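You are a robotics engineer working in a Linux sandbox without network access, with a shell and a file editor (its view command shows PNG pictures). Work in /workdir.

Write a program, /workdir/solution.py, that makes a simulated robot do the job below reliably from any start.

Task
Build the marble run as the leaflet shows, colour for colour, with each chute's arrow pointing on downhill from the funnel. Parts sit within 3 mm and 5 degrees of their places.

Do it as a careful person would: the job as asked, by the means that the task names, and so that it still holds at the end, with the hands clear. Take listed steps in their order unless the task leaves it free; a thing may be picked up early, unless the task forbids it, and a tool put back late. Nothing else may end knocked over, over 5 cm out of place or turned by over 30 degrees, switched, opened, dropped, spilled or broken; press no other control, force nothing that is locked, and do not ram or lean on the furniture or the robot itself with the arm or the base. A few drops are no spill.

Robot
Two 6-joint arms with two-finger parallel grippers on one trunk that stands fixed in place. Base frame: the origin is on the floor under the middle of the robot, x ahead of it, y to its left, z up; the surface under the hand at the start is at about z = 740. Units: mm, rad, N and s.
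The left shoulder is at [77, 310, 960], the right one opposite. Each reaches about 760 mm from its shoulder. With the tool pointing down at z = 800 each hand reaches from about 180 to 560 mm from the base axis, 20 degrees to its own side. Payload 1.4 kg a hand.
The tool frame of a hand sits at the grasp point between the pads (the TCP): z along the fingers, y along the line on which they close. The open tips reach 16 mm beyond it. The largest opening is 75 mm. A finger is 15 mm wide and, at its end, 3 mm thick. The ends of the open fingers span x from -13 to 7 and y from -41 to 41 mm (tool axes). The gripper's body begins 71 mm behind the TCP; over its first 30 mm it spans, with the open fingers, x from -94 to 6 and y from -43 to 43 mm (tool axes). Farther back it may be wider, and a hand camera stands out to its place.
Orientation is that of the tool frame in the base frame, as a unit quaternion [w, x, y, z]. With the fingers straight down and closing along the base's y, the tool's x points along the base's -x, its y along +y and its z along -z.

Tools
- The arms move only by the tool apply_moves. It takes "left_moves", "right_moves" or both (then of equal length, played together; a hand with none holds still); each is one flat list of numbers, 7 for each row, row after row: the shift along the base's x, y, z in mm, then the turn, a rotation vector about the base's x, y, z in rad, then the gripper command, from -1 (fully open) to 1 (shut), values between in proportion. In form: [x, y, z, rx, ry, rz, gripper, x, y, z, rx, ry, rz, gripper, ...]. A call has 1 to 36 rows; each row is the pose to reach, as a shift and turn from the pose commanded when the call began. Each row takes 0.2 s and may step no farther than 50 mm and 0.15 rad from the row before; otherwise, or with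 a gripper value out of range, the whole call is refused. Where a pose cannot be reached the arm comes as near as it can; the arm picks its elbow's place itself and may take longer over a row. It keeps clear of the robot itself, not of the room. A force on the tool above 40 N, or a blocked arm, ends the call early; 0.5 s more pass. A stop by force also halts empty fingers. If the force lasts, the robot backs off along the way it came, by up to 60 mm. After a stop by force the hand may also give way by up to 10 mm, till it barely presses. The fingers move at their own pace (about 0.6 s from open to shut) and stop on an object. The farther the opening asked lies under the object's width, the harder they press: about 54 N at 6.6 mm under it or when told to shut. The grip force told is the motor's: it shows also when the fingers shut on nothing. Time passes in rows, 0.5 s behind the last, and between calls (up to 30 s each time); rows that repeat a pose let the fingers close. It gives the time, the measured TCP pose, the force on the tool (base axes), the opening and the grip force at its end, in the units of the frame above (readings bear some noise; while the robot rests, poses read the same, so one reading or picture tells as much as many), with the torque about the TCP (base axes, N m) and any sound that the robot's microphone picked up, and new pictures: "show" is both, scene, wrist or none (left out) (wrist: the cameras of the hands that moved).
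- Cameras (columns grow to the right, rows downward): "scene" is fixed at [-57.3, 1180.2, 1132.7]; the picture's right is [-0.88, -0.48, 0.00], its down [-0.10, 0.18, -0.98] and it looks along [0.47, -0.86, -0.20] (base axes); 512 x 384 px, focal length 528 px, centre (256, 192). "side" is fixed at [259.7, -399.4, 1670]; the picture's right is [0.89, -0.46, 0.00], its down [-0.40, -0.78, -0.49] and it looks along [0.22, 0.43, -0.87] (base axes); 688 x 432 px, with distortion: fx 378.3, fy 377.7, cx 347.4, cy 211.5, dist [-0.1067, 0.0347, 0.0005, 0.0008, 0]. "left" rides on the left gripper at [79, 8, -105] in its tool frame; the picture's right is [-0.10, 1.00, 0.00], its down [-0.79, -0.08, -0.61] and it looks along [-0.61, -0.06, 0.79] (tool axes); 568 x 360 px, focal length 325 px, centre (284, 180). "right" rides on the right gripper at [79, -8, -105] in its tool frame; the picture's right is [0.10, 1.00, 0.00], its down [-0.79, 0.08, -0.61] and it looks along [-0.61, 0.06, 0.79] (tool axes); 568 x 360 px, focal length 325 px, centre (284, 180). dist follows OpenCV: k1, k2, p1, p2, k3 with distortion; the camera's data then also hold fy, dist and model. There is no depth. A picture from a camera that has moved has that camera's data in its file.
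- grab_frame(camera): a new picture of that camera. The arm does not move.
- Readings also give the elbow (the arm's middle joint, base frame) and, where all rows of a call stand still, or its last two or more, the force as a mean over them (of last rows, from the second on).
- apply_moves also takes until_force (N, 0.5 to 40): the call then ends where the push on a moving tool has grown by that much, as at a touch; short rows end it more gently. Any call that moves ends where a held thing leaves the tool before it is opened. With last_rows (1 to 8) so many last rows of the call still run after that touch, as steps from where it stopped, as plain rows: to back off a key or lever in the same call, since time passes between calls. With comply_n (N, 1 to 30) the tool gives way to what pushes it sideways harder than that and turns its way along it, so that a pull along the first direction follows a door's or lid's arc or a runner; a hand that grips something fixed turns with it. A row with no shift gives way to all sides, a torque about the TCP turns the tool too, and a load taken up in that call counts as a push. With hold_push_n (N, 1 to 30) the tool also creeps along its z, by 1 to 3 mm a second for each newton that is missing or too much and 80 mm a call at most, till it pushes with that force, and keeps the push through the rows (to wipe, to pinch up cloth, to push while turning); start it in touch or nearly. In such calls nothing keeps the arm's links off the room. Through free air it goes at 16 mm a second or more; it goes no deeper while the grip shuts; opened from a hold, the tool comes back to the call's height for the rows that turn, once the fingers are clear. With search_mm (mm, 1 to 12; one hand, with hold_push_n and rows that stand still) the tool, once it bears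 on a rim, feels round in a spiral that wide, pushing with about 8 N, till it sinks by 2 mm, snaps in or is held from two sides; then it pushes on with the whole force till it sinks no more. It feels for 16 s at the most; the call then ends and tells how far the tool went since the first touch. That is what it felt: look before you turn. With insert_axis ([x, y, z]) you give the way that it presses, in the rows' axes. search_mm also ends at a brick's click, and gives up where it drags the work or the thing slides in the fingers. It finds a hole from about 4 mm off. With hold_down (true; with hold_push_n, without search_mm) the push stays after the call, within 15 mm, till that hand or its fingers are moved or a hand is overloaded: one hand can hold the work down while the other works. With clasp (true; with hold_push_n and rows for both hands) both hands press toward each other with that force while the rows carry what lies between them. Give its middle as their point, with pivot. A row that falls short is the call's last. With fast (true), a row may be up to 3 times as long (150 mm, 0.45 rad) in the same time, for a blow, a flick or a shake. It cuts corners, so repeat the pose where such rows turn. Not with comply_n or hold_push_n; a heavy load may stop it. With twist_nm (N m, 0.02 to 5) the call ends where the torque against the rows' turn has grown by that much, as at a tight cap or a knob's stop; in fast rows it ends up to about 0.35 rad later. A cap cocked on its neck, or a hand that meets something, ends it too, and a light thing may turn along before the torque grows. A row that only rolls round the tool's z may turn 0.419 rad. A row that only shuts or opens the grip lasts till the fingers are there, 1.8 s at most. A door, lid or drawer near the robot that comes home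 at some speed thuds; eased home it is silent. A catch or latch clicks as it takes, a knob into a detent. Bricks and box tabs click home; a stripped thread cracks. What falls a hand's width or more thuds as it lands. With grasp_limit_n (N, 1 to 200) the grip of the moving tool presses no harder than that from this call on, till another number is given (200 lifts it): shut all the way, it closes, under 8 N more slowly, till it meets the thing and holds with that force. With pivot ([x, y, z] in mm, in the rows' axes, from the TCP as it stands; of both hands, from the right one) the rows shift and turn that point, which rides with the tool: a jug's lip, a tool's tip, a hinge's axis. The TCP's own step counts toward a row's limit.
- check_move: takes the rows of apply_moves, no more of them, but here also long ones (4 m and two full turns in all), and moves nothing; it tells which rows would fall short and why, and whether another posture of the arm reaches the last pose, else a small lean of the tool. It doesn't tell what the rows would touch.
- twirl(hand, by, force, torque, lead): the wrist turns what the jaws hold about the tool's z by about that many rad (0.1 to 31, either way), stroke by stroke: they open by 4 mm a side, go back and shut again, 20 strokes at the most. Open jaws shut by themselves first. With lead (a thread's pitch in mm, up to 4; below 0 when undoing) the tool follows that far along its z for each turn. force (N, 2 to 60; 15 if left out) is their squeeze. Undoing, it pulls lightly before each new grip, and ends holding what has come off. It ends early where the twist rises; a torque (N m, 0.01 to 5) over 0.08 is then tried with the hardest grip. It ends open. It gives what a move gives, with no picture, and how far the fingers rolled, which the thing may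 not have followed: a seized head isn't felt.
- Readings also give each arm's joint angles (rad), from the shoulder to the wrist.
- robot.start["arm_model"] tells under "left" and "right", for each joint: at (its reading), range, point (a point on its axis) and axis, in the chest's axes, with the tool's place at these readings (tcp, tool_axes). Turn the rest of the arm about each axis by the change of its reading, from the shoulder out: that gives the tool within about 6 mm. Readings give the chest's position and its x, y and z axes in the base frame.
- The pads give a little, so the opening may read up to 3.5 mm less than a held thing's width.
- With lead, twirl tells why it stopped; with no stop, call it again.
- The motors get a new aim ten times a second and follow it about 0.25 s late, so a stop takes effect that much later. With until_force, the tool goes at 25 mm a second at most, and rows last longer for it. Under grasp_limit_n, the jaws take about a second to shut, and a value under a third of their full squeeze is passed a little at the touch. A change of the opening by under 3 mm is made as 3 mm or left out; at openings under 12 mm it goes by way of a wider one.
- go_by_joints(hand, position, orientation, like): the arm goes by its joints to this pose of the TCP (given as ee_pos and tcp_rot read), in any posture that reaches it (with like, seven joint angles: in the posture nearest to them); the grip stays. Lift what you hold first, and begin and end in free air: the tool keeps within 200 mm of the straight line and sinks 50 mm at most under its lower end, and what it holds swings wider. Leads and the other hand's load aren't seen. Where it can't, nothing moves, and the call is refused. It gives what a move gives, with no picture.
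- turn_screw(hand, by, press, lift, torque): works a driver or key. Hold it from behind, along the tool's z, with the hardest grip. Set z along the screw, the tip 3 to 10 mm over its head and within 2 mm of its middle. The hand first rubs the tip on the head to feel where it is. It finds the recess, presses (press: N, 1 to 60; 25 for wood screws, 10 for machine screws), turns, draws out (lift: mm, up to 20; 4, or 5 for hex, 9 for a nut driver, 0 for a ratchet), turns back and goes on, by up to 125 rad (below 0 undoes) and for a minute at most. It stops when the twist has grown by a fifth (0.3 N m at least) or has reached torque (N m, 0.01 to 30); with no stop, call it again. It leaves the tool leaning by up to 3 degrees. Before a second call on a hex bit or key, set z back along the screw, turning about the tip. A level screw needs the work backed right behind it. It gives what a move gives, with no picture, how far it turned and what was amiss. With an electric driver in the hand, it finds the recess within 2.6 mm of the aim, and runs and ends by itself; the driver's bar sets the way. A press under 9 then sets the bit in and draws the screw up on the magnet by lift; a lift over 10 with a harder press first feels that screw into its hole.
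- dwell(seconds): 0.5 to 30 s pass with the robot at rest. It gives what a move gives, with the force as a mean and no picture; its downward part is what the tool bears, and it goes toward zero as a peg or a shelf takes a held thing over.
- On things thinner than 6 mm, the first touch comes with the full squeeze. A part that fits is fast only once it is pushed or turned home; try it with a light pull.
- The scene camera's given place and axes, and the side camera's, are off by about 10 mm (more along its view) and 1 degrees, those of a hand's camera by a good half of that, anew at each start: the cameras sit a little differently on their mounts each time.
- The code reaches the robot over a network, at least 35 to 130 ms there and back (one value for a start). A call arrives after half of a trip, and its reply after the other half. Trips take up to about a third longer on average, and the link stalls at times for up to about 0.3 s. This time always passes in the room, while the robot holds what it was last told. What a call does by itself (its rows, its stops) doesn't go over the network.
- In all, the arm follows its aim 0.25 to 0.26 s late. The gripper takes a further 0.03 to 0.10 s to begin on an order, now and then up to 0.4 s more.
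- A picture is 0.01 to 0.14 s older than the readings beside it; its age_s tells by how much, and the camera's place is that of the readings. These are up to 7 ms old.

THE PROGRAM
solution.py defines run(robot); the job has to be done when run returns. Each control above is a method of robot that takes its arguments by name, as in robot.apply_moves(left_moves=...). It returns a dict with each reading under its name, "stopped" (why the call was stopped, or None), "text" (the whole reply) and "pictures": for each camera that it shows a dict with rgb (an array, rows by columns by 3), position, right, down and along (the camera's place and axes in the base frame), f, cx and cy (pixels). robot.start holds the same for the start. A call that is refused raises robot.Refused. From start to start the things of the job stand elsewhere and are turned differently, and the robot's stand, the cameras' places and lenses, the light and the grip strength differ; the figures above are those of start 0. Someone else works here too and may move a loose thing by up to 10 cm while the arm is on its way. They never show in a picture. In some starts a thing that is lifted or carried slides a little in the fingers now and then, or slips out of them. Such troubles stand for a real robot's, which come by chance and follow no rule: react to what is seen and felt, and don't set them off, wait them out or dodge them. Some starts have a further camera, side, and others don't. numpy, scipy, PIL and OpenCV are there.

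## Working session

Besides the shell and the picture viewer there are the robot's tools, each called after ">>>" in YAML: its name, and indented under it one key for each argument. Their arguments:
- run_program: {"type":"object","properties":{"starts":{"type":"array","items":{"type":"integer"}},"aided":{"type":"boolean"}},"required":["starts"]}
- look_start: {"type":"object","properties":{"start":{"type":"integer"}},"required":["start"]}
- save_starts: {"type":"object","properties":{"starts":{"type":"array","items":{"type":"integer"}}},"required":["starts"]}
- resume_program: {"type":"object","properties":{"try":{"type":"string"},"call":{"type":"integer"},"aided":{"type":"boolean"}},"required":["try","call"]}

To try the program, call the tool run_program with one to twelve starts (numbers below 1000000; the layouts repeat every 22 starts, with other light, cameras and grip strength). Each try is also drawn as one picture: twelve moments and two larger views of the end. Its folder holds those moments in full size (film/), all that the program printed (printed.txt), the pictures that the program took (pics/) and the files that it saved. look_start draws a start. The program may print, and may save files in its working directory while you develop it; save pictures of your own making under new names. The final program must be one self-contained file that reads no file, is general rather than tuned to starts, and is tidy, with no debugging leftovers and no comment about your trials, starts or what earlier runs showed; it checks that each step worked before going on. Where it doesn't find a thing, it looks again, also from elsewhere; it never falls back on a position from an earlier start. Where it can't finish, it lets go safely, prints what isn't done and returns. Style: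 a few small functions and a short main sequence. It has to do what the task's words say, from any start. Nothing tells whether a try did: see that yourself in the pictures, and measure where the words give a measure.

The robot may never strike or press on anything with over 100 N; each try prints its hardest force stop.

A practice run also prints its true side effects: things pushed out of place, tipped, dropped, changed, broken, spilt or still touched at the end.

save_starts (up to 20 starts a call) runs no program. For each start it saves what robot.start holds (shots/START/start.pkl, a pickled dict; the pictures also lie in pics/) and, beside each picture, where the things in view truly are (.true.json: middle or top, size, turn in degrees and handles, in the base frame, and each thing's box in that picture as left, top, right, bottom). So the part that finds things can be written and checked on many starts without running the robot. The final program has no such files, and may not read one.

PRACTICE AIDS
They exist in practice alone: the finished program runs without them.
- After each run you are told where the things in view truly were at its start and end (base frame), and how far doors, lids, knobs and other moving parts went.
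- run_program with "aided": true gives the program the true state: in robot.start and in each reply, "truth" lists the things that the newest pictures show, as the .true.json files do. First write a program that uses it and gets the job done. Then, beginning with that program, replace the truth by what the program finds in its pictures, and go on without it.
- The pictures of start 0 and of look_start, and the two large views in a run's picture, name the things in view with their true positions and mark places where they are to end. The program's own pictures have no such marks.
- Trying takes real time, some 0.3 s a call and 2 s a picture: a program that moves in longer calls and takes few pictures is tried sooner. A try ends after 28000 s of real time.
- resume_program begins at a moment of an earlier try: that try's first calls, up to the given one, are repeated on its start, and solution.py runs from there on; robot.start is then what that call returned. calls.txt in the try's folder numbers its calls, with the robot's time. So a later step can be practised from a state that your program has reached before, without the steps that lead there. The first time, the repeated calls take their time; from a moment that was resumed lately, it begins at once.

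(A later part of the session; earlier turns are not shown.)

```bash
cd /workdir && sed -n 265,375p src/b_vision.py
```

```text
        """The mean of a map over the points, for each pose."""
        seen = moved((inverse(self.camera) @ poses).astype(np.float32), np.float32(points))
        return np.concatenate([sample(image, to_pixels(some), 0.0).mean(1)
                               for some in np.array_split(seen, len(seen) // 30000 + 1)])

    def on_level(self, pixel, height):
        """Where the line of sight through a pixel meets a level plane, if it does."""
        camera = self.camera
        ray = camera[:3, :3] @ np.r_[(pixel - CENTRE) / FOCAL, 1]
        return camera[:3, 3] + ray * (height - camera[Z, 3]) / ray[Z] if ray[Z] < -0.08 else None


# ---------------------------------------------------------------- the world

STOCK = Counter(place[:2] for place in PLACES)
# How far, in pixels, edges are sought in the rounds of a fit, and how much blur swells an outline.
ROUGH_TO_FINE, SWELL = (14, 9, 5, 3, 2), 0.17

# The attitudes in which each kind can lie on the table when it isn't upright.
FALLEN = {
    "column": [turn(Y, np.pi / 2), turn(Y, np.pi)],
    "turret": [turn(Y, 1.24), turn(Y, np.pi / 2), turn(Y, 2.23)],
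    "funnel": [turn(Y, 1.1), turn(Y, np.pi)],
    "chute": [turn(X, np.pi / 2), turn(X, -np.pi / 2), turn(X, np.pi)],
}


def spread(level, height, tilt, yaw):
    """The covariance of a thing's pose, in its own axes."""
    return np.diag(np.square([level, level, height, tilt, tilt, yaw]))


RESTING, SEATED = spread(20, 0.4, 0.004, 0.3), spread(0.6, 0.3, 0.004, 0.005)
RELEASED, ANYHOW = spread(0.8, 3, 0.03, 0.01), spread(15, 15, 0.3, 0.3)


def in_fingers(thing, swing=0.0):
    """The covariance of a held part's pose: it may shift a little and turn about the pads."""
    axes, contact = thing.local[:3, :3].T, inverse(thing.local)[:3, 3]
    turns = {"funnel": (0.06, 0.03, 0.06), "chute": (0.04, 0.03, 0.04)}.get(thing.kind, (0.025, 0.008, 0.025))
    modes = [(*way, 0, 0, 0) for way in 1.5 * np.eye(3)]
    modes += [(*np.cross(contact, axis), *axis) for axis in (axes * np.add(turns, (0, swing, 0))).T]
    return np.transpose(modes) @ modes


def slipped_poses(thing):
    """Poses that a held part may have slid or turned into."""
    pose, hand = thing.pose, thing.carrier.pose
    poses = [hand @ turn(Y, swing) @ thing.local for swing in (0, -0.2, 0.2, -0.4, 0.4)]
    if thing.kind == "chute":
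        tube = shift((np.copysign(55, inverse(thing.local)[X, 3]), 0, 0))
        poses += [pose @ tube @ turn(Z, yaw) @ inverse(tube) for yaw in (-0.15, 0.15)]
    return poses + [raised(pose, -8)]


def carriers(member):
    return [] if member is None else [member] + carriers(member.carrier)


def fit(view, scene, subjects, members, prior, reaches, shifts=None):
    """Moves the members (arms and things) so that the subjects' outlines meet their edges in the
    picture: an iterated Kalman update. Returns the members' new covariance."""
    for reach in reaches:
        view.draw(scene)
        motions, terms = [member.motion() for member in members], []
        for thing in subjects:
            outline, chain = view.outline(thing), carriers(thing)
            if shifts:
                offsets = outline.normals @ shifts[thing]
                found = np.ones(len(offsets), bool)
            else:
                offsets, found = view.edges(outline, reach)
            if found.sum() > 4:
                link = np.hstack([motion * ((member in chain) - (member is view.arm))
                                  for member, motion in zip(members, motions)])
                terms.append((link, view.sensitivity(outline)[found], offsets[found] - SWELL,
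                              view.biases(outline)[found]))
        change = np.concatenate([member.change for member in members])
        step, noise = 0 * change, reach / 4
        for _ in range(3):
            information, pull = 0 * prior, 0 * change
            for link, rows, offsets, biases in terms:
                weights = 1 / (3 * (noise ** 2 + (offsets - rows @ (link @ step)) ** 2))[:, None]
                share = np.linalg.solve(biases.T @ (weights * biases) + np.eye(3), biases.T @ (weights * rows))
                weighted = weights * (rows - biases @ share)
                information += link.T @ (weighted.T @ rows) @ link
                pull += link.T @ (weighted.T @ offsets)
            posterior = np.linalg.solve(np.eye(len(step)) + prior @ information, prior)
            step = posterior @ (pull + information @ change) - change
        for member, share in zip(members, np.split(step, np.cumsum([len(m.change) for m in members]))):
            member.correct(share)
            member.change = member.change + share
    return (posterior + posterior.T) / 2


def judged(match):
    return match.area > 150 and match.edges > 12


def shows(match, support=0.5):
    return judged(match) and match.fill > 0.6 and match.support > support


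class World:
    """All that is known: the arms' errors and the things' poses, with their joint covariance."""

    def __init__(self, arms):
        self.arms, self.things, self.base, self.pictures = arms, [], None, 0
        self.covariance = block_diag(*[arm.first_spread() for arm in arms])

    def span(self, member):
```

```bash
cd /workdir && cat src/c_planning.py
```

```text
# ---------------------------------------------------------------- free room

CELL, ROOMY = 2.5, 40
ROOM_CORNER, ROOM_CELLS = np.array([200.0, -680.0, TABLE - 10]), np.array([280, 544, 136])


def pillars(kind, pose):
    """A thing as pillars that rise from the table: rows of x, y, top and radius."""
    drums = np.array(DRUMS[kind], float)
    level, slant = abs(pose[Z, Z]), norm(pose[:2, Z])
    middle, radius, half = moved(pose, drums[:, :3]), drums[:, 3], drums[:, 4]
    return np.c_[middle[:, :2], middle[:, Z] + half * level + radius * slant,
                 np.hypot(radius, half * slant)]


def pillar_distance(x, y, z, pillar):
    beside, above = np.hypot(x - pillar[0], y - pillar[1]) - pillar[3], z - pillar[2]
    outside = np.hypot(np.maximum(beside, 0), np.maximum(above, 0))
    return outside + np.minimum(np.maximum(beside, above), 0)


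class Room:
    """The distance from any point to the table and to the things on it."""

    def __init__(self, things):
        axes = [(ROOM_CORNER[i] + CELL * np.arange(ROOM_CELLS[i])).astype(np.float32) for i in range(3)]
        self.cells = np.full(ROOM_CELLS, ROOMY, np.int8)
        for thing in things:
            for pillar in pillars(thing.kind, thing.pose).astype(np.float32):
                reach = pillar[3] + ROOMY
                i, j = (slice(*np.searchsorted(axes[a], pillar[a] + (-reach, reach) * np.ones(2)))
                        for a in (X, Y))
                k = slice(np.searchsorted(axes[Z], pillar[2] + ROOMY))
                distance = pillar_distance(axes[X][i, None, None], axes[Y][j, None], axes[Z][k], pillar)
                self.cells[i, j, k] = np.minimum(self.cells[i, j, k], np.rint(distance))

    def from_things(self, points):
        index = np.clip(np.rint((points - ROOM_CORNER) / CELL).astype(int), 0, ROOM_CELLS - 1)
        return self.cells[index[..., X], index[..., Y], index[..., Z]].min(-1)

    def clearance(self, points):
        return np.minimum(self.from_things(points), points[..., Z].min(-1) - TABLE)


def part_points(kind):
    """Points on the outside of a part."""
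    return np.vstack([lathe([(r, z - half), (r, z + half)], x, y)[::8] for x, y, z, r, half in DRUMS[kind]])


# ---------------------------------------------------------------- grasps and routes

# Where the pads close on each kind: the lines they meet at, the width there, the opening to come
# with, the top of that stretch and, with their costs, the heights the fingertips may come down to.
Hold = namedtuple("Hold", "lines width opening top depths")
HOLDS = {
    "column": Hold([(0, 0)], 35, 54, 58, {24: 0, 36: 0.3, 46: 2, 51: 6, 54: 30}),
    "turret": Hold([(0, 0)], 44, 62, 30, {15: 0, 20: 0.7, 23: 3, 26: 30}),
    "funnel": Hold([(0, -38), (0, 38)], 4, 24, 58, {50.5: 0}),
    "chute": Hold([(-55, 0), (55, 0)], 35, 54, 58, {28: 0, 38: 0.4, 45: 1}),
}
# The heights on its axis at which a part that has fallen over is taken.
WAISTS = {"column": (26, 42), "turret": (26,), "funnel": (19,), "chute": (49,)}
HOVER, MOVE_COST, HOPELESS = 14.0, 8.0, 300.0
EASY_REACH, LONGEST_TOW = 628.0, 40.0
TIP, INWARD = FINGER[1:3].mean(0) * (1, 0, 1), np.array([-0.35, 0, -0.94])

# Ways to hold a part: the tool's poses in the part's frame, their costs and the hold they share.
Grasps = namedtuple("Grasps", "tools costs hold")
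Leg = namedtuple("Leg", "cost part arm grasp hold start end place")


def near_edge(points):
    """Grows from 0 as points come near the edge of the table, or beyond it."""
    return np.maximum(np.maximum(480 - points[..., X], abs(points[..., Y]) - 330), 0) / 50


def upright(pose):
    return pose[Z, Z] > 0.95


def grasp_from_above(hold, line, turning, depth):
    x, y, _ = moved(turning, [TIP + INWARD * min(13, 0.6 * (hold.top - depth))])[0]
    return shift((line[X] - x, line[Y] - y, depth - moved(turning, FINGER[1:3])[:, Z].min())) @ turning


def skew_cost(line, heading):
    """A chute is held across its length: else a finger meets the trough or hides the other tube."""
    angle = np.degrees(np.arccos(-np.sign(line[X]) * np.cos(heading)))
    return np.interp(angle, (40, 50, 60, 110, 120, 130), (60, 2, 0, 0, 3, 25))


@lru_cache(None)
def grasps(kind, standing):
    hold = HOLDS[kind] if standing or kind != "funnel" else HOLDS["column"]
    headings = np.radians(np.arange(0, 360, 10)) if kind == "chute" else [0.0]
    if standing:
        pitches = np.arange(10, 56, 9) if kind == "chute" else np.r_[10:46:7, 48:73:2]
        options = [(grasp_from_above(hold, line, aim(heading, np.radians(pitch)), depth),
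                    cost + ((pitch - 30) / 22) ** 2 + (skew_cost(line, heading) if kind == "chute" else 0))
                   for line, heading, pitch in product(hold.lines, headings, pitches)
                   for depth, cost in hold.depths.items()]
    else:
        options = [(shift((*line, waist)) @ aim(heading, pitch) @ shift(-TIP - 8 * INWARD), 0.0)
                   for line, heading, waist in product(hold.lines, headings[::3], WAISTS[kind])
                   for pitch in np.radians(np.arange(-170, 181, 10))]
    tools, costs = map(np.array, zip(*options))
    free = clear_of_itself(kind, hold, tools)
    return Grasps(tools[free], costs[free], hold)


def clear_of_itself(kind, hold, tools):
    """Whether the hand touches the part nowhere but where it grips it."""
    mount, free = nominal_mount("left"), np.ones(len(tools), bool)
    hand = np.vstack([hand_points(mount, gap) for gap in (hold.width, hold.opening)])
    x, y, z = np.moveaxis(moved(tools, hand), -1, 0)
    for centre_x, _, centre_z, radius, half in DRUMS[kind]:
        gripped = centre_x * tools[:, X, 3] >= 1500 if kind == "chute" else radius < 23 or hold.width < 5
        distance = pillar_distance(x, y, abs(z - centre_z), (centre_x, 0, half, radius)).min(1)
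        free &= gripped | (distance >= (15 if abs(centre_x) > 50 else 4))
    return free


def tool_costs(arm, tools, opening, room, caution=1):
    """The cost of working with the tool in each of these poses; infinite where it can't."""
    margin, reach = np.minimum(arm.margins(tools), arm.margins(raised(tools, HOVER)))
    usable = margin > 0.04 * caution
    costs, tools = np.full(margin.shape, np.inf), tools[usable]
    q, hand = solve_joints(arm.side, tools), moved(tools, hand_points(arm.mount, opening))
    clearance = np.min([room.from_things(hand), 1.3 * (hand[..., Z].min(-1) - TABLE),
                        room.clearance(forearm_points(arm.side, q)) - 10], 0)
    crowding = np.where(clearance >= 3 * caution, (12 / np.maximum(clearance, 1.0)) ** 2, np.inf)
    sight = moved(tools, np.linspace(arm.mount[:3, 3], (0, 0, 0), 10)[1:7])
    costs[usable] = (crowding + 6 * (room.from_things(sight) < 4) + (0.22 / margin[usable]) ** 1.5
                     + np.minimum((0.43 / reach[usable]) ** 4, 60) + (q[:, 4] / 0.6) ** 2
                     + (q[:, 5] / 1.5) ** 2)
    return costs


class Stop:
    """A pose of a part, with the cost of each arm's holding it there by each grasp."""

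    def __init__(self, kind, pose, ways, arms, room, place=None, turns=72):
        yaws = np.zeros(1) if kind == "chute" else np.arange(turns) * 2 * np.pi / turns
        self.pose, self.poses, self.place = pose, pose @ turn(Z, yaws), place
        costs = np.array([tool_costs(arm, self.poses[:, None] @ ways.tools, ways.hold.opening, room)
                          for arm in arms])
        self.costs, self.best = costs.min(1), costs.argmin(1)


class Mover:
    """Finds the ways to carry one part among the other things."""

    def __init__(self, part, arms, things):
        self.part, self.arms = part, arms
        self.room = Room([thing for thing in things if thing is not part])
        self.ways = grasps(part.kind, upright(part.pose))
        if part.carrier in arms:
            self.arms, hold = [part.carrier], part.hold
            self.ways = Grasps(inverse(part.local)[None], np.zeros(1), hold)
        self.start = self.stop(part.pose)
        if part.carrier in arms:
            self.start.costs[:] = 0

    def stop(self, pose, place=None, turns=72):
        stop = Stop(self.part.kind, pose, self.ways, self.arms, self.room, place, turns)
        if place and self.room.from_things(moved(pose, FEET[place.kind] + (0, 0, SPIGOT + 8))) <= 0:
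            stop.costs += np.inf
        return stop

    def leg(self, start, end):
        """The cheapest way to carry the part from one stop to another in one grasp."""
        costs = start.costs + end.costs + self.ways.costs + MOVE_COST + near_edge(end.pose[:3, 3])
        best = arm, grasp = np.unravel_index(np.argmin(costs), costs.shape)
        return Leg(costs[best], self.part, self.arms[arm], self.ways.tools[grasp], self.ways.hold,
                   start.poses[start.best[best]], end.poses[end.best[best]], end.place)

    def spots(self, attitude=np.eye(4), avoid=()):
        """Stops on the open table in front of the robot, clear of the points to avoid."""
        kind, stops = self.part.kind, []
        yaws = np.arange(0, 360, 360 if kind != "chute" and upright(attitude) else 30)
        for yaw in np.radians(yaws):
            poses = (shift(grid(np.arange(430, 611, 30), np.arange(-390, 421, 30), (0,)))
                     @ turn(Z, yaw) @ on_table(kind, attitude @ shift((0, 0, -29))))
            points = moved(poses, part_points(kind))
            free = (self.room.from_things(points) >= 22) & (points[..., X].min(-1) > 385)
            for point in avoid:
                free &= norm(points[..., :2] - point[:2], axis=-1).min(-1) > 25
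            chosen = poses[free][::free.sum() // (80 if len(yaws) == 1 else 16) + 1]
            stops += [self.stop(pose, None, 24) for pose in chosen]
        return stops

    def best(self, routes):
        return min(routes, key=total, default=[self.leg(self.start, self.start)._replace(cost=np.inf)])

    def aside(self, avoid=()):
        """The cheapest legs that stand the part on the open table, turning it lying if need be."""
        spots = self.spots(avoid=avoid)
        legs = self.best([self.leg(self.start, spot)] for spot in spots)
        if upright(self.part.pose) or total(legs) < 4 * MOVE_COST:
            return legs
        middles = self.spots(FALLEN[self.part.kind][0], avoid)
        return self.best([legs] + [[self.leg(self.start, middle), self.leg(middle, spot)]
                                   for middle in middles for spot in spots[::4]])

    def route(self, goal, place, perches=()):
        """The cheapest legs to a place, by way of the table or of another place if need be."""
        if not upright(self.part.pose):
            return self.aside()
        end = self.stop(goal, place)
        legs = [self.leg(self.start, end)]
        if total(legs) < 2.6 * MOVE_COST or np.isinf([self.start.costs.min(), end.costs.min()]).any():
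            return legs
        middles = self.spots() + [self.stop(*perch) for perch in perches]
        return self.best([legs] + [[self.leg(self.start, middle), self.leg(middle, end)]
                                   for middle in middles])


def total(legs):
    return min(sum(leg.cost for leg in legs), HOPELESS)


def taken_up(leg):
    """Points of the room that the hand and the part take up at both ends of a leg."""
    hand = moved(leg.grasp, hand_points(leg.arm.mount, leg.hold.opening))
    return np.vstack([moved(leg.start, hand), moved(leg.end, np.vstack([hand, part_points(leg.part.kind)]))])


def strain(base):
    """How far the farthest tower stands from the shoulder nearer to it."""
    towers = moved(base, [(*at, 0) for at in SOCKETS.values()])[:, :2]
    return np.min([norm(towers - shoulder(side)[:2], axis=1) for side in SIDES], 0).max()


def towed(base, hitch, pull):
    """The base's pose when one tower is pulled along: the opposite one trails behind it."""
    before = 2 * (hitch - base[:3, 3])
    angle = np.angle(complex(*(before + pull)[:2]) / complex(*before[:2]))
    return shift(hitch + pull * (1, 1, 0)) @ turn(Z, angle) @ shift(-hitch) @ base


class Planner:
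    """Chooses the next leg."""

    def __init__(self, world):
        self.world, self.arms = world, world.arms

    def open_places(self):
        """The places still empty in the first step of the leaflet that isn't finished."""
        empty = ([place for place in step if not self.world.seated(place)] for step in LEAFLET)
        return next((places for places in empty if places), [])

    def route(self, part, place, things):
        perches = [(self.world.goal(other), other) for other in self.open_places()
                   if other[:2] == place[:2] and other != place]
        return Mover(part, self.arms, things).route(self.world.goal(place), place, perches)

    def cost_later(self, part):
        """What it will cost to bring a part to the last place of its kind, when the run has grown."""
        world = self.world
        last = world.empty_places(part.colour, part.kind)[-1]
        before, after = PLACES[:PLACES.index(last)], PLACES[PLACES.index(last):]
        things = [world.base] + [Thing(*place[:2], world.goal(place)) for place in before]
        things += [thing for thing in world.loose()
                   if any(place[:2] == (thing.colour, thing.kind) != last[:2] for place in after)]
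        return total(Mover(part, self.arms, things).route(world.goal(last), last))

    def make_way(self, part, place, cost):
        """Legs that take a loose thing out of the way of a part, if that is worth it."""
        loose = [thing for thing in self.world.loose() if thing is not part]
        ideal = self.route(part, place, [thing for thing in self.world.things if thing not in loose])
        if total(ideal) > cost - 3 * MOVE_COST:
            return None
        needed = taken_up(ideal[0])
        blockers = sorted(loose, key=lambda thing: Room([thing]).from_things(needed))
        for thing in blockers[:3]:
            if Room([thing]).from_things(needed) < 10:
                legs = Mover(thing, self.arms, self.world.things).aside(needed[needed[:, Z] < TABLE + 80])
                if total(legs) + total(ideal) < cost:
                    return legs
        return None

    def legs_for(self, place):
        """The way to fill a place, with the part that would suffer most from being left for later."""
        step = next(step for step in LEAFLET if place in step)
        parts = [part for part in self.world.parts(*place[:2])
                 if part.place is None or part.place in step[step.index(place):]]
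        options = []
        for part in parts:
            legs = self.route(part, place, self.world.things)
            cost = total(legs) + (MOVE_COST if part.place else 0)
            if cost > 4.5 * MOVE_COST and (way := self.make_way(part, place, cost)):
                legs, cost = way, total(way) + 3 * MOVE_COST
            if total(legs) < HOPELESS:
                spare = len(parts) > 1 and len(self.world.empty_places(*place[:2])) > 1
                later = self.cost_later(part) if spare and not part.place else 2 * MOVE_COST
                options.append((cost - 0.9 * later, legs))
        return min(options, key=lambda option: option[0], default=(0, None))[1]

    def next_leg(self):
        routes = (self.legs_for(place) for place in self.open_places())
        return next((legs[0] for legs in routes if legs), None)

    def towing(self):
        """A leg that pulls a far base a little nearer by a column that has nothing on it."""
        things, base, options = self.world.things, self.world.base.pose, []
        heights = Counter(tower for thing in things if thing.place for tower in thing.place.towers)
        handles = [thing for thing in things if thing.place and heights[thing.place.towers[0]] == 1]
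        room = Room(self.world.loose())
        for part in handles if strain(base) > EASY_REACH else ():
            mover = Mover(part, self.arms, things)
            leg = mover.leg(mover.start, mover.start)
            for pull in grid(range(-60, 1, 10), range(-40, 41, 10), (0,)):
                poses = np.array([towed(base, leg.start[:3, 3], share * pull) for share in (0.5, 1)])
                gain, end = strain(base) - strain(poses[-1]), shift(pull) @ leg.start
                if gain > 15 and near(poses[-1], base, LONGEST_TOW, 0.25):
                    cost = leg.cost + tool_costs(leg.arm, (end @ leg.grasp)[None], leg.hold.opening, mover.room)[0]
                    if cost < HOPELESS and room.from_things(moved(poses, PLATE)).min() >= 12:
                        options.append(leg._replace(cost=cost + 0.1 * norm(pull) - gain, end=end))
        return min(options, key=lambda leg: leg.cost, default=None)

    def way_out(self, part):
        """A leg that gets rid of a held part: upright to the table if it can, else as it may."""
        mover = Mover(part, self.arms, self.world.things)
        stops = [mover.stop(self.world.goal(place), place) for place in self.open_places()
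                 if place[:2] == (part.colour, part.kind)]
        stops += mover.spots() + mover.spots(FALLEN[part.kind][0])
        legs = (mover.leg(mover.start, stop) for stop in stops)
        return mover.best([leg._replace(cost=leg.cost + norm((leg.end - part.pose)[:3, 3]) / 100
                                        + 30 * bool(leg.place) + 60 * (not upright(leg.end)))]
                          for leg in legs)[0]


# ---------------------------------------------------------------- ways through the air

def between(first, last):
    count = int(abs(last - first).max() / 0.025) + 2
    return np.linspace(first, last, count)


def climb(arm, pose, height, retreat):
    """Joint angles for rising from a pose, as upright as the reach allows, then drawing in."""
    bend = min(bend_of(arm.joints_for(pose)), 0.45)
    poses = shift(np.linspace((0, 0, 0), (0, 0, height), int(height / 8) + 1)) @ pose
    inward = (shoulder(arm.side) - pose[:3, 3]) * (1, 1, 0)
    drawn = shift(np.linspace((0, 0, 0), retreat * inward / norm(inward), retreat // 10 + 1))
    return arm.joints_for(np.concatenate([poses, drawn @ poses[-1]]), bend)


def clearances(arm, path, points, room):
    poses = arm.pose_at(path)
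    return np.minimum(room.clearance(moved(poses, points)),
                      room.clearance(forearm_points(arm.side, solve_joints(arm.side, poses))))


def toil(arm, path, points, room, loaded):
    """The length of a path, each stretch counting the more the closer it passes by something."""
    poses = arm.pose_at(path)
    steps = norm(np.diff(poses[:, :3, 3], axis=0), axis=1) + 60 * norm(np.diff(path, axis=0), axis=1)
    low = moved(poses, points)[..., Z].min(-1) < TABLE + 72
    close = (ROOMY / np.clip(clearances(arm, path, points, room), 0.5, ROOMY)) ** 3
    return steps @ (1 + 6 * low + close + 3 * loaded * near_edge(poses[:, :3, 3]))[1:]


def way(arm, goal, points, room, loaded):
    """The joint angles on the best way to a pose: up, across and down."""
    ends, paths = (arm.pose, goal), []
    lowest = min(pose[Z, 3] for pose in ends)
    for lift, *retreats in product((0, 20, 40, 65, 95, 130, 170, 220, 280, 340), (0, 80), (0, 80)):
        up, down = (climb(arm, pose, max(lowest + lift - pose[Z, 3], 0), retreat)
                    for pose, retreat in zip(ends, retreats))
        paths.append(np.vstack([up, between(up[-1], down[-1]), down[::-1]]))
    return min(paths, key=lambda path: toil(arm, path, points, room, loaded))
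```

```bash
cd /workdir && cat src/d_arm.py src/e_main.py
```

```text
# ---------------------------------------------------------------- moving an arm

SHOULDER, WRIST = 1, 3
# How far the joints' readings may be off.
JOINT_ERROR = np.radians([0.6, 0.6, 0.6, 3.3, 1.2, 2.6])
# How far each joint trails its command going up and going down, and how that grows with the reach.
LAGS = np.array([[5.2, 5, 6.5, 11, 7, 5.5], [5.2, 4, 11, 11, 7, 5.5]]) / 1000
LAGS_BY_REACH = np.outer([18e-6, 30e-6], np.eye(6)[SHOULDER])
# The least step that each joint takes, and the step not worth taking.
LEAST_STEP, STILL = np.array([[4, 6, 6, 5, 5, 5], [2, 4, 4, 3, 3, 3]]) / 1000


class Trouble(Exception):
    """A step did not go as planned."""


class Arm:
    """One arm: its readings, the estimate of their error (a shift, and an angle for each joint)
    and its motions."""

    carrier = None

    def __init__(self, robot, side):
        self.robot, self.side = robot, side
        self.mount, self.calibrated, self.located, self.parked = nominal_mount(side), False, False, False
        self.error, self.change = np.zeros(9), np.zeros(9)
        self.read(robot.start)
        self.command = self.last_look = self.reading
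        self.grip = -1.0

    def read(self, reply):
        """Takes the joint readings, refined by the finer reading of the tool's position."""
        s, self.angles = SIDES[self.side], reply[f"{self.side}_joint angles"]
        q = np.delete(self.angles, 2) - np.pi / 2 * np.array([0, 0, 1, 1, 1, 0])
        q = q * (-s, 1, 1, 1, s, s)
        position = tool_pose(self.side, q)[:3, 3]
        rows = jacobian(self.side, q, position)[:3]
        missing = reply[f"{self.side}_ee_pos"] - position
        self.reading = q + rows.T @ np.linalg.solve(rows @ rows.T + 1e4 * np.eye(3), missing)
        self.gap = reply[f"{self.side}_finger_gap"]
        self.correct(0)

    def correct(self, change):
        self.error = self.error + change
        self.pose = self.pose_at(self.reading)

    def pose_at(self, q):
        return shift(self.error[:3]) @ tool_pose(self.side, q + self.error[3:])

    def readings_at(self, pose, least_bend=LEAST_BEND):
        return solve_joints(self.side, shift(-self.error[:3]) @ pose, least_bend) - self.error[3:]

    def joints_for(self, pose, least_bend=LEAST_BEND):
        """The readings at which the hand has a pose, or comes nearest without locking the elbow."""
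        slack = bend_of(self.reading) ** 2 - bend_of(solve_joints(self.side, self.pose)) ** 2
        least_bend = max(least_bend, 0.15 + 0.8 * np.clip(slack, 0, 0.4))
        return np.clip(self.readings_at(pose, least_bend), LIMITS[0] + 0.02, LIMITS[1] - 0.02)

    def margins(self, pose):
        """How far all joints stay from their limits, and how far the elbow from being straight."""
        real, read = solve_joints(self.side, pose), self.readings_at(pose)
        lost = 1.8 * np.maximum(bend_of(real) ** 2 - bend_of(read) ** 2, 0)
        reach = np.minimum(bend_of(real) - lost, bend_of(read)) - LEAST_BEND
        return np.min([leeway(real), leeway(read), reach], 0), reach

    def jacobian(self, point):
        return jacobian(self.side, self.reading + self.error[3:], point - self.error[:3])

    def motion(self):
        """The twist about the origin that each element of a correction gives the hand."""
        return np.hstack([np.eye(6, 3), self.jacobian(np.zeros(3))])

    def spread(self, q, level, turns):
        """The covariance of errors that shift the hand, or turn the joints about its place at q."""
        rows = jacobian(self.side, q, tool_pose(self.side, q)[:3, 3])[:3]
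        modes = np.block([[level * np.eye(3), -rows * turns], [np.zeros((6, 3)), np.diag(turns)]])
        return modes @ modes.T

    def first_spread(self):
        usual = solve_joints(self.side, stance(self.side, 0, 400, 850, 0.1))
        return self.spread(usual, 3, JOINT_ERROR)

    def drift(self):
        """The covariance by which the error may have changed since the last picture."""
        both, self.last_look = np.array([self.last_look, self.reading]), self.reading
        travel = norm(both[1] - both[0])
        level = 0.3 + 2 * min(travel, 0.8) + 3 * np.ptp(stretch(both))
        play = np.diag(np.r_[0, 0, 0, 1, 2, 1, 0, 0, 0] * 0.0015 * min(50 * travel, 1)) ** 2
        return play + self.spread(self.reading, level, np.full(6, 0.001 + 0.004 * min(travel, 1)))

    def anchor(self):
        """Makes the pose that is read the commanded one."""
        pose, self.command = tool_pose(self.side, self.reading), self.reading
        quaternion = np.roll(Rotation.from_matrix(pose[:3, :3]).as_quat(), 1)
        self.read(self.robot.go_by_joints(hand=self.side, position=pose[:3, 3].tolist(),
                                          orientation=quaternion.tolist(), like=list(self.angles)))

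    def send(self, commands, **options):
        """Commands a row for each set of joint angles, and returns the reply."""
        commands = short_steps(self.side, np.vstack([self.command, np.clip(commands, *LIMITS)]))
        for rows in np.split(commands, range(34, len(commands), 34)):
            origin = tool_pose(self.side, self.command)
            moves = [(*difference(pose, origin), self.grip) for pose in tool_pose(self.side, rows)]
            options[f"{self.side}_moves"] = np.ravel(moves).tolist()
            reply = self.robot.apply_moves(**options)
            self.read(reply)
            self.command = rows[-1]
            if reply["stopped"]:
                self.anchor()
                raise Trouble(reply["stopped"])
        return reply

    def picture(self):
        return self.send([self.command], show="wrist")["pictures"][self.side]["rgb"]

    def open(self, gap):
        self.grip = 1 - 2 * gap / 75
        self.send([self.command] * 3)

    def follow(self, path):
        """Runs through joint angles, each joint commanded ahead by what its friction holds back."""
        start, rows, self.parked = self.reading, [], False
        moving, way = abs(path - start).max(0) > STILL, np.zeros(6)
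        for step, q in zip(np.diff(np.vstack([start, path]), axis=0), path):
            way = np.where(moving & (abs(step) > 4e-4), np.sign(step), way)
            reach = norm((tool_pose(self.side, q)[:3, 3] - shoulder(self.side))[:2])
            up, down = LAGS + reach * LAGS_BY_REACH
            rows.append(q + (up - down) / 2 + way * (up + down) / 2)
        self.send(rows)

    def run(self, path, pace):
        """Follows a path at so many mm a row, easing in and out, and slower where it stretches."""
        path = np.vstack([self.reading, path])
        steps = norm(np.diff(tool_pose(self.side, path)[:, :3, 3], axis=0), axis=1)
        done = np.cumsum(steps) - steps / 2
        pace = np.minimum(pace, np.sqrt(9 + 8 * np.minimum(done, steps.sum() - done)))
        rows = np.max([steps / pace, norm(np.diff(path, axis=0), axis=1) / 0.09,
                       11 * abs(np.diff(stretch(path)))], 0)
        times = np.r_[0, np.cumsum(rows + 1e-6)]
        ticks = np.linspace(0, times[-1], int(times[-1]) + 2)[1:]
        self.follow(np.transpose([np.interp(ticks, times, angles) for angles in path.T]))

    def line(self, *poses, pace=8):
        """Moves the hand in straight lines through the poses."""
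        path, start = [], self.pose
        for pose in poses:
            change = difference(pose, start)
            for share in np.linspace(0, 1, int(norm(change[:3]) / 3) + 3)[1:]:
                path.append(twist(share * change * (0, 0, 0, 1, 1, 1)) @ start)
                path[-1][:3, 3] = start[:3, 3] + share * change[:3]
            start = pose
        self.run(self.joints_for(np.array(path)), pace)

    def misses(self, goal, points, weights):
        """How far points of the tool frame are from their goals, and how the joints move them."""
        here = moved(self.pose, points)
        rows = np.vstack([self.jacobian(point)[:3] for point in here]) * weights.reshape(-1, 1)
        return ((moved(goal, points) - here) * weights).ravel(), rows

    def nudge(self, error, rows):
        """Lessens an error by a step of as few joints as will do. Tells whether one would."""
        options = []
        for chosen in map(np.array, product((0, 1), repeat=6)):
            some = rows * chosen
            step = np.linalg.solve(some.T @ some + 400 * np.eye(6), some.T @ error)
            step = np.sign(step.round(6)) * np.maximum(abs(step), LEAST_STEP)
            scatter = norm(some * 0.4 * LEAST_STEP)
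            options.append((np.hypot(norm(error - rows @ step), scatter), step))
        step = min(options, key=lambda option: option[0])[1]
        if step.any():
            self.follow(self.reading + np.array([step, step]))
        return step.any()

    def dip(self, point, depth):
        """Lowers a point by the shoulder alone, so that no other joint's friction comes in."""
        angle = -depth / self.jacobian(point)[Z, SHOULDER]
        self.run([self.reading + angle * np.eye(6)[SHOULDER]], 3)


def short_steps(side, path):
    """The joint angles after the first, with more between them where a row would be too long."""
    poses = tool_pose(side, path)
    steps = np.array([difference(*pair) for pair in zip(poses[1:], poses)])
    counts = np.maximum(norm(steps[:, :3], axis=1) / 46, norm(steps[:, 3:], axis=1) / 0.135)
    return np.vstack([np.linspace(first, last, int(count) + 2)[1:]
                      for first, last, count in zip(path, path[1:], counts)])


def stretch(q):
    """Grows as the elbow straightens, and with it the arm's give, which takes time to settle."""
    return 1 / (bend_of(q) + 0.1)


def stance(side, heading, reach, height, pitch):
    """A pose of the hand by the arm's heading inward, its reach, its height and its pitch."""
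    heading = -SIDES[side] * heading
    x, y, _ = shoulder(side)
    position = x + reach * np.cos(heading), y + reach * np.sin(heading), height
    return shift(position) @ aim(heading, pitch)


# ---------------------------------------------------------------- building

# Poses to look from: the arm's heading inward, its reach, the height and the pitch of the hand.
OVERVIEWS = [(0.6, 400, 1010, 0.09), (0, 290, 1030, 0.09)]
FURTHER_VIEWS = [(0.3, 420, 1010, 0.3), (0.85, 330, 1030, 0), (-0.3, 380, 1000, 0.1),
                 (0.3, 300, 1000, -0.25), (0.15, 450, 980, 0.2), (0.6, 420, 1050, 0.4)]
INSPECTION, PARKING = (0.45, 400, 990, 0.55), (-0.5, 280, 1000, 0.1)
# How far beyond a hole to aim, try by try. The camera tells distance worst, and a foot that bears
# on a rim slides outward; a socket gives way less than a tower does.
AIMS, SOCKET_AIM = (-1.0, -2.4, 1.0, -3.8, 2.8), -1.5
ATTEMPTS, FAILURES_IN_A_ROW = 50, 7


def tips_height(pose):
    return moved(pose, both_fingers(FINGER[1:3], 50))[:, Z].min()


def top_of(part):
    return pillars(part.kind, part.pose)[:, Z].max()


def reachable(arm, tool, height):
    """The pose tool(height), or as much lower as the arm's reach asks."""
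    heights = np.r_[np.arange(height, HOVER, -2), min(height, HOVER)]
    return tool(next((h for h in heights if arm.margins(tool(h))[0] > 0.06), heights[-1]))


class Builder:
    """Carries the parts to their places, looking before and after each step."""

    def __init__(self, robot):
        self.robot, self.arms = robot, [Arm(robot, side) for side in SIDES]
        self.world = World(self.arms)
        self.planner, self.base_pulled = Planner(self.world), False

    def look(self, arm):
        self.world.update(View(arm, arm.picture()))

    def load(self, arm):
        return next((thing for thing in self.world.things if thing.carrier is arm), None)

    def room(self, *without):
        return Room([thing for thing in self.world.things
                     if thing.carrier not in self.arms and thing not in without])

    def travel(self, arm, goal):
        """Takes the hand and its load to a pose through the air, the other arm out of the way."""
        for other in self.arms:
            if other is not arm and not other.parked:
                self.park(other)
        self.fly(arm, goal)

    def fly(self, arm, goal):
        points, load, room = hand_points(arm.mount, arm.gap), self.load(arm), self.room()
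        if load is not None:
            points = np.vstack([points, moved(load.local, part_points(load.kind))])
        path = way(arm, goal, points, room, load is not None)
        arm.run(path, np.clip(clearances(arm, path, points, room), 8, 32))

    def park(self, arm):
        self.fly(arm, stance(arm.side, *PARKING))
        arm.parked = True

    def rise(self, arm, level):
        """Lifts the fingertips above a level, or as far as the arm reaches."""
        start, height = arm.pose, level + 6 - tips_height(arm.pose)
        if height > 0:
            arm.line(reachable(arm, lambda lift: raised(start, lift), height))

    def look_from(self, arm, view):
        self.travel(arm, stance(arm.side, *view))
        if arm.grip < 1:
            arm.open(0)
        self.look(arm)

    def survey(self):
        """Takes a look at the whole table; at first also at how each camera sits on its hand."""
        for arm in self.arms:
            arm.anchor()
        for arm in self.arms:
            arm.open(0)
            self.travel(arm, stance(arm.side, *OVERVIEWS[0]))
            rgb, start = arm.picture(), self.robot.start
            if not arm.calibrated:
                first = start[f"{arm.side}_finger_gap"], start["pictures"][arm.side]["rgb"]
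                arm.mount, arm.calibrated = find_mount(arm.side, [first, (arm.gap, rgb)]), True
            self.world.update(View(arm, rgb))
            self.look_from(arm, OVERVIEWS[1])

    def search(self):
        """Looks from one place after another till the base and all the parts are found."""
        arms = sorted(self.arms, key=lambda arm: arm.parked)
        for views, arm in product((FURTHER_VIEWS[:2] + OVERVIEWS, FURTHER_VIEWS[2:]), arms):
            for view in views:
                if self.world.complete() and all(arm.located for arm in arms):
                    return
                self.look_from(arm, view)
        if self.world.base is None:
            raise Trouble("the base is not to be seen")

    def approach(self, leg, tool, height):
        """Comes to tool(height), and looks first from where the hand and its load have room to be off."""
        arm, loaded = leg.arm, leg.part.carrier is leg.arm
        if not loaded:
            arm.open(leg.hold.opening)
        points = hand_points(arm.mount, arm.gap)
        for _ in range(4):
            lift, room = 0, self.room()
            if not near(arm.pose, tool(height), 75, 0.15) or norm((arm.pose - tool(0))[:2, 3]) > 15:
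                lifts = range(30 if loaded and leg.part.kind == "chute" else 0, 61, 10)
                lift = next((lift for lift in lifts if room.clearance(moved(tool(height + lift), points)) >= 12), 0)
            self.travel(arm, reachable(arm, tool, height + lift))
            self.look(arm)
            if tool_costs(arm, tool(0)[None], leg.hold.opening, self.room(leg.part), 0)[0] == np.inf:
                raise Trouble(f"there is no room for the hand at the {leg.part}")
            if near(arm.pose, reachable(arm, tool, height), 14, 0.15):
                return
        raise Trouble(f"the hand does not get to the {leg.part}")

    def home_in(self, arm, misses, tolerance):
        """Looks and corrects till misses(), the errors and how the joints change them, is small."""
        for _ in range(4):
            self.look(arm)
            if norm(misses()[0]) < 1.3 * tolerance:
                return
            for nudges in range(4):
                if norm(misses()[0]) < tolerance or not arm.nudge(*misses()):
                    break
            if not nudges:
                return

    def seize(self, leg):
        """Closes the fingers on a part. Returns the point of it that lies between the pads."""
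        arm, part, hold, world, perch = leg.arm, leg.part, leg.hold, self.world, leg.part.place
        pads = moved(leg.grasp, [TIP + 8 * INWARD])[0]
        grip = (*min(hold.lines, key=lambda line: norm(line - pads[:2])), pads[Z])

        def tool(height=0.0):
            pose = turned_like(part.kind, part.pose, leg.start)
            if part not in world.things or part.place != perch or not near(pose, leg.start, 14, 0.2):
                raise Trouble(f"the {part} is not where it was")
            return raised(pose @ leg.grasp, height)

        depth, count = top_of(part) - tips_height(tool()), len(world.things)
        depth = min(depth, 16) if part.kind == "turret" and upright(part.pose) else depth
        self.approach(leg, tool, depth + 18)
        if part.seen < world.pictures:
            arm.line(tool(depth + 6))
            self.look(arm)
        if part.seen < world.pictures:
            world.forget(part)
        if len(world.things) < count:
            raise Trouble("a part is not where it was")
        arm.line(tool(depth + 6), tool(1))
        points, weights = moved(inverse(leg.grasp), [grip]), np.array([[1, 1, 0.6]])
        self.home_in(arm, lambda: arm.misses(tool(), points, weights), 1.4)
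        if not near(arm.pose, tool(), 4.5, 0.12):
            raise Trouble(f"the hand does not get to the {part}")
        arm.open(0)
        if abs(arm.gap - hold.width) > 3.5:
            arm.open(hold.opening)
            raise Trouble(f"the fingers did not close on the {part}")
        return grip

    def pick(self, leg):
        """Grips a part and lifts it clear."""
        self.world.take(leg.part, leg.arm, leg.hold, self.seize(leg))
        leg.arm.line(raised(leg.arm.pose, HOVER + 4))
        self.look(leg.arm)

    def tow(self, leg):
        """Pulls the base along by a column that stands in it, and watches it follow."""
        arm, base = leg.arm, self.world.base
        self.seize(leg)
        start, self.base_pulled = arm.pose, True
        for pull in np.linspace(0, leg.end - leg.start, 4)[1:, :3, 3]:
            before = arm.pose
            arm.line(shift(pull) @ start, pace=5)
            self.world.put(base, towed(base.pose, leg.part.pose[:3, 3], (arm.pose - before)[:3, 3]), RESTING)
            self.look(arm)
        self.release(leg)

    def release(self, leg):
        """Opens the fingers, looks how the part stands and rises from it."""
        top = top_of(leg.part)
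        leg.arm.open(leg.hold.opening)
        self.look(leg.arm)
        self.rise(leg.arm, top)

    def tool_for(self, leg, goal):
        """The hand's pose by the height of the held part above goal()."""
        kind, model = leg.part.kind, inverse(leg.grasp)

        def tool(height):
            held = turned_like(kind, leg.part.local, model)
            return raised(turned_like(kind, goal(), leg.end), height) @ inverse(held)
        return tool

    def set_down(self, leg):
        """Stands the held part on the table."""
        tool, leg.part.rim = self.tool_for(leg, lambda: leg.end), TABLE
        self.approach(leg, tool, 22)
        for depth in (1, 4):
            leg.arm.line(tool(-depth), pace=5)
            self.look(leg.arm)
            if leg.arm.pose[Z, 3] < tool(2)[Z, 3]:
                return

    def plug_in(self, leg):
        """Lines the held part up over its place and lowers it in, aiming anew where it sticks."""
        arm, part = leg.arm, leg.part
        tool = self.tool_for(leg, lambda: self.world.goal(leg.place))
        self.approach(leg, tool, SPIGOT + 22)
        part.rim = leg.end[Z, 3] + SPIGOT
        for beyond in AIMS:
            self.enter(arm, part, tool, beyond + (0 if leg.place.storey else SOCKET_AIM))
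            arm.line(shift(tool(-1.5)[:3, 3] - arm.pose[:3, 3]) @ arm.pose, pace=4)
            self.look(arm)
            feet = moved(inverse(self.world.goal(leg.place)) @ part.pose, FEET[part.kind])
            if feet[:, Z].max() < 5:
                return
            arm.line(reachable(arm, lambda lift: raised(arm.pose, lift), 16))
        raise Trouble(f"the {part} does not go down")

    def enter(self, arm, part, tool, beyond):
        """Brings the feet onto the arc on which the shoulder alone takes them into their holes."""
        feet = FEET[part.kind]
        weights = np.repeat([(1, 1, 0.7), (0.2, 0.2, 0)], len(feet), 0) / np.sqrt(len(feet))
        outward = (arm.pose[:3, 3] - shoulder(arm.side)) * (1, 1, 0)
        aimed = shift(beyond * unit(outward))

        def misses():
            points = moved(part.local, np.vstack([feet, feet + (0, 0, 50)]))
            error, rows = arm.misses(aimed @ tool(SPIGOT - 0.5), points, weights)
            arc = rows[:, SHOULDER] / norm(rows[:, SHOULDER])
            return error - arc * (arc @ error), rows - np.outer(arc, arc @ rows)

        slope = arm.jacobian(part.pose[:3, 3])[:3, SHOULDER]
        arm.line(shift(7 * slope / slope[Z]) @ aimed @ tool(SPIGOT))
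        self.home_in(arm, misses, 0.75)
        arm.dip(part.pose[:3, 3], arm.pose[Z, 3] - tool(SPIGOT - 4)[Z, 3])

    def deliver(self, leg):
        """Puts the held part down at the end of a leg."""
        if leg.place:
            self.plug_in(leg)
        else:
            self.set_down(leg)
        self.world.let_go(leg.part, leg.place)
        self.release(leg)

    def free_hands(self):
        """After trouble: puts down what a hand still holds, and lifts the hand clear."""
        for arm in self.arms:
            part = self.load(arm)
            if part is not None and arm.gap < part.hold.width / 2:
                self.world.forget(part)
            elif part is not None:
                self.deliver(self.planner.way_out(part))
            elif not arm.parked:
                if arm.grip == 1 and arm.gap > 2:
                    arm.open(min(arm.gap + 20, 75))
                self.rise(arm, TABLE + 70)

    def inspect(self):
        """Looks at the finished run with both cameras. Tells whether all is still in place."""
        for arm in sorted(self.arms, key=lambda arm: arm.parked):
            self.look_from(arm, INSPECTION)
        return not self.planner.open_places()

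    def advance(self):
        """Takes the next step. A far base is pulled nearer before the first chute covers its columns."""
        planner = self.planner
        due = planner.open_places() == LEAFLET[2] and not self.base_pulled
        if due and (leg := planner.towing()):
            self.tow(leg)
        elif leg := planner.next_leg():
            self.pick(leg)
            self.deliver(leg)
        elif leg := planner.towing():
            self.tow(leg)
        else:
            raise Trouble("no part can be brought to its place")

    def build(self):
        failures = 0
        for _ in range(ATTEMPTS):
            try:
                if failures:
                    self.free_hands()
                if failures > 1 or not all(arm.calibrated for arm in self.arms):
                    self.survey()
                self.search()
                if not self.planner.open_places() and self.inspect():
                    return
                self.advance()
                failures = 0
            except (Trouble, self.robot.Refused) as trouble:
                print("Trouble:", trouble)
                failures += 1
                if failures == FAILURES_IN_A_ROW:
                    return

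    def withdraw(self):
        """Leaves the hands empty, open and clear of the table."""
        for _ in range(3):
            with suppress(Trouble, self.robot.Refused):
                if any(arm.grip == 1 and arm.gap > 2 or self.load(arm) for arm in self.arms):
                    self.free_hands()
                for arm in self.arms:
                    self.park(arm)
                break
        for arm in self.arms:
            with suppress(Trouble, self.robot.Refused):
                arm.open(75)


def run(robot):
    builder = Builder(robot)
    builder.build()
    builder.withdraw()
    for place in PLACES:
        if not builder.world.seated(place):
            print(f"Not done: the {place.colour} {place.kind} on the {' and '.join(place.towers)} tower")
```

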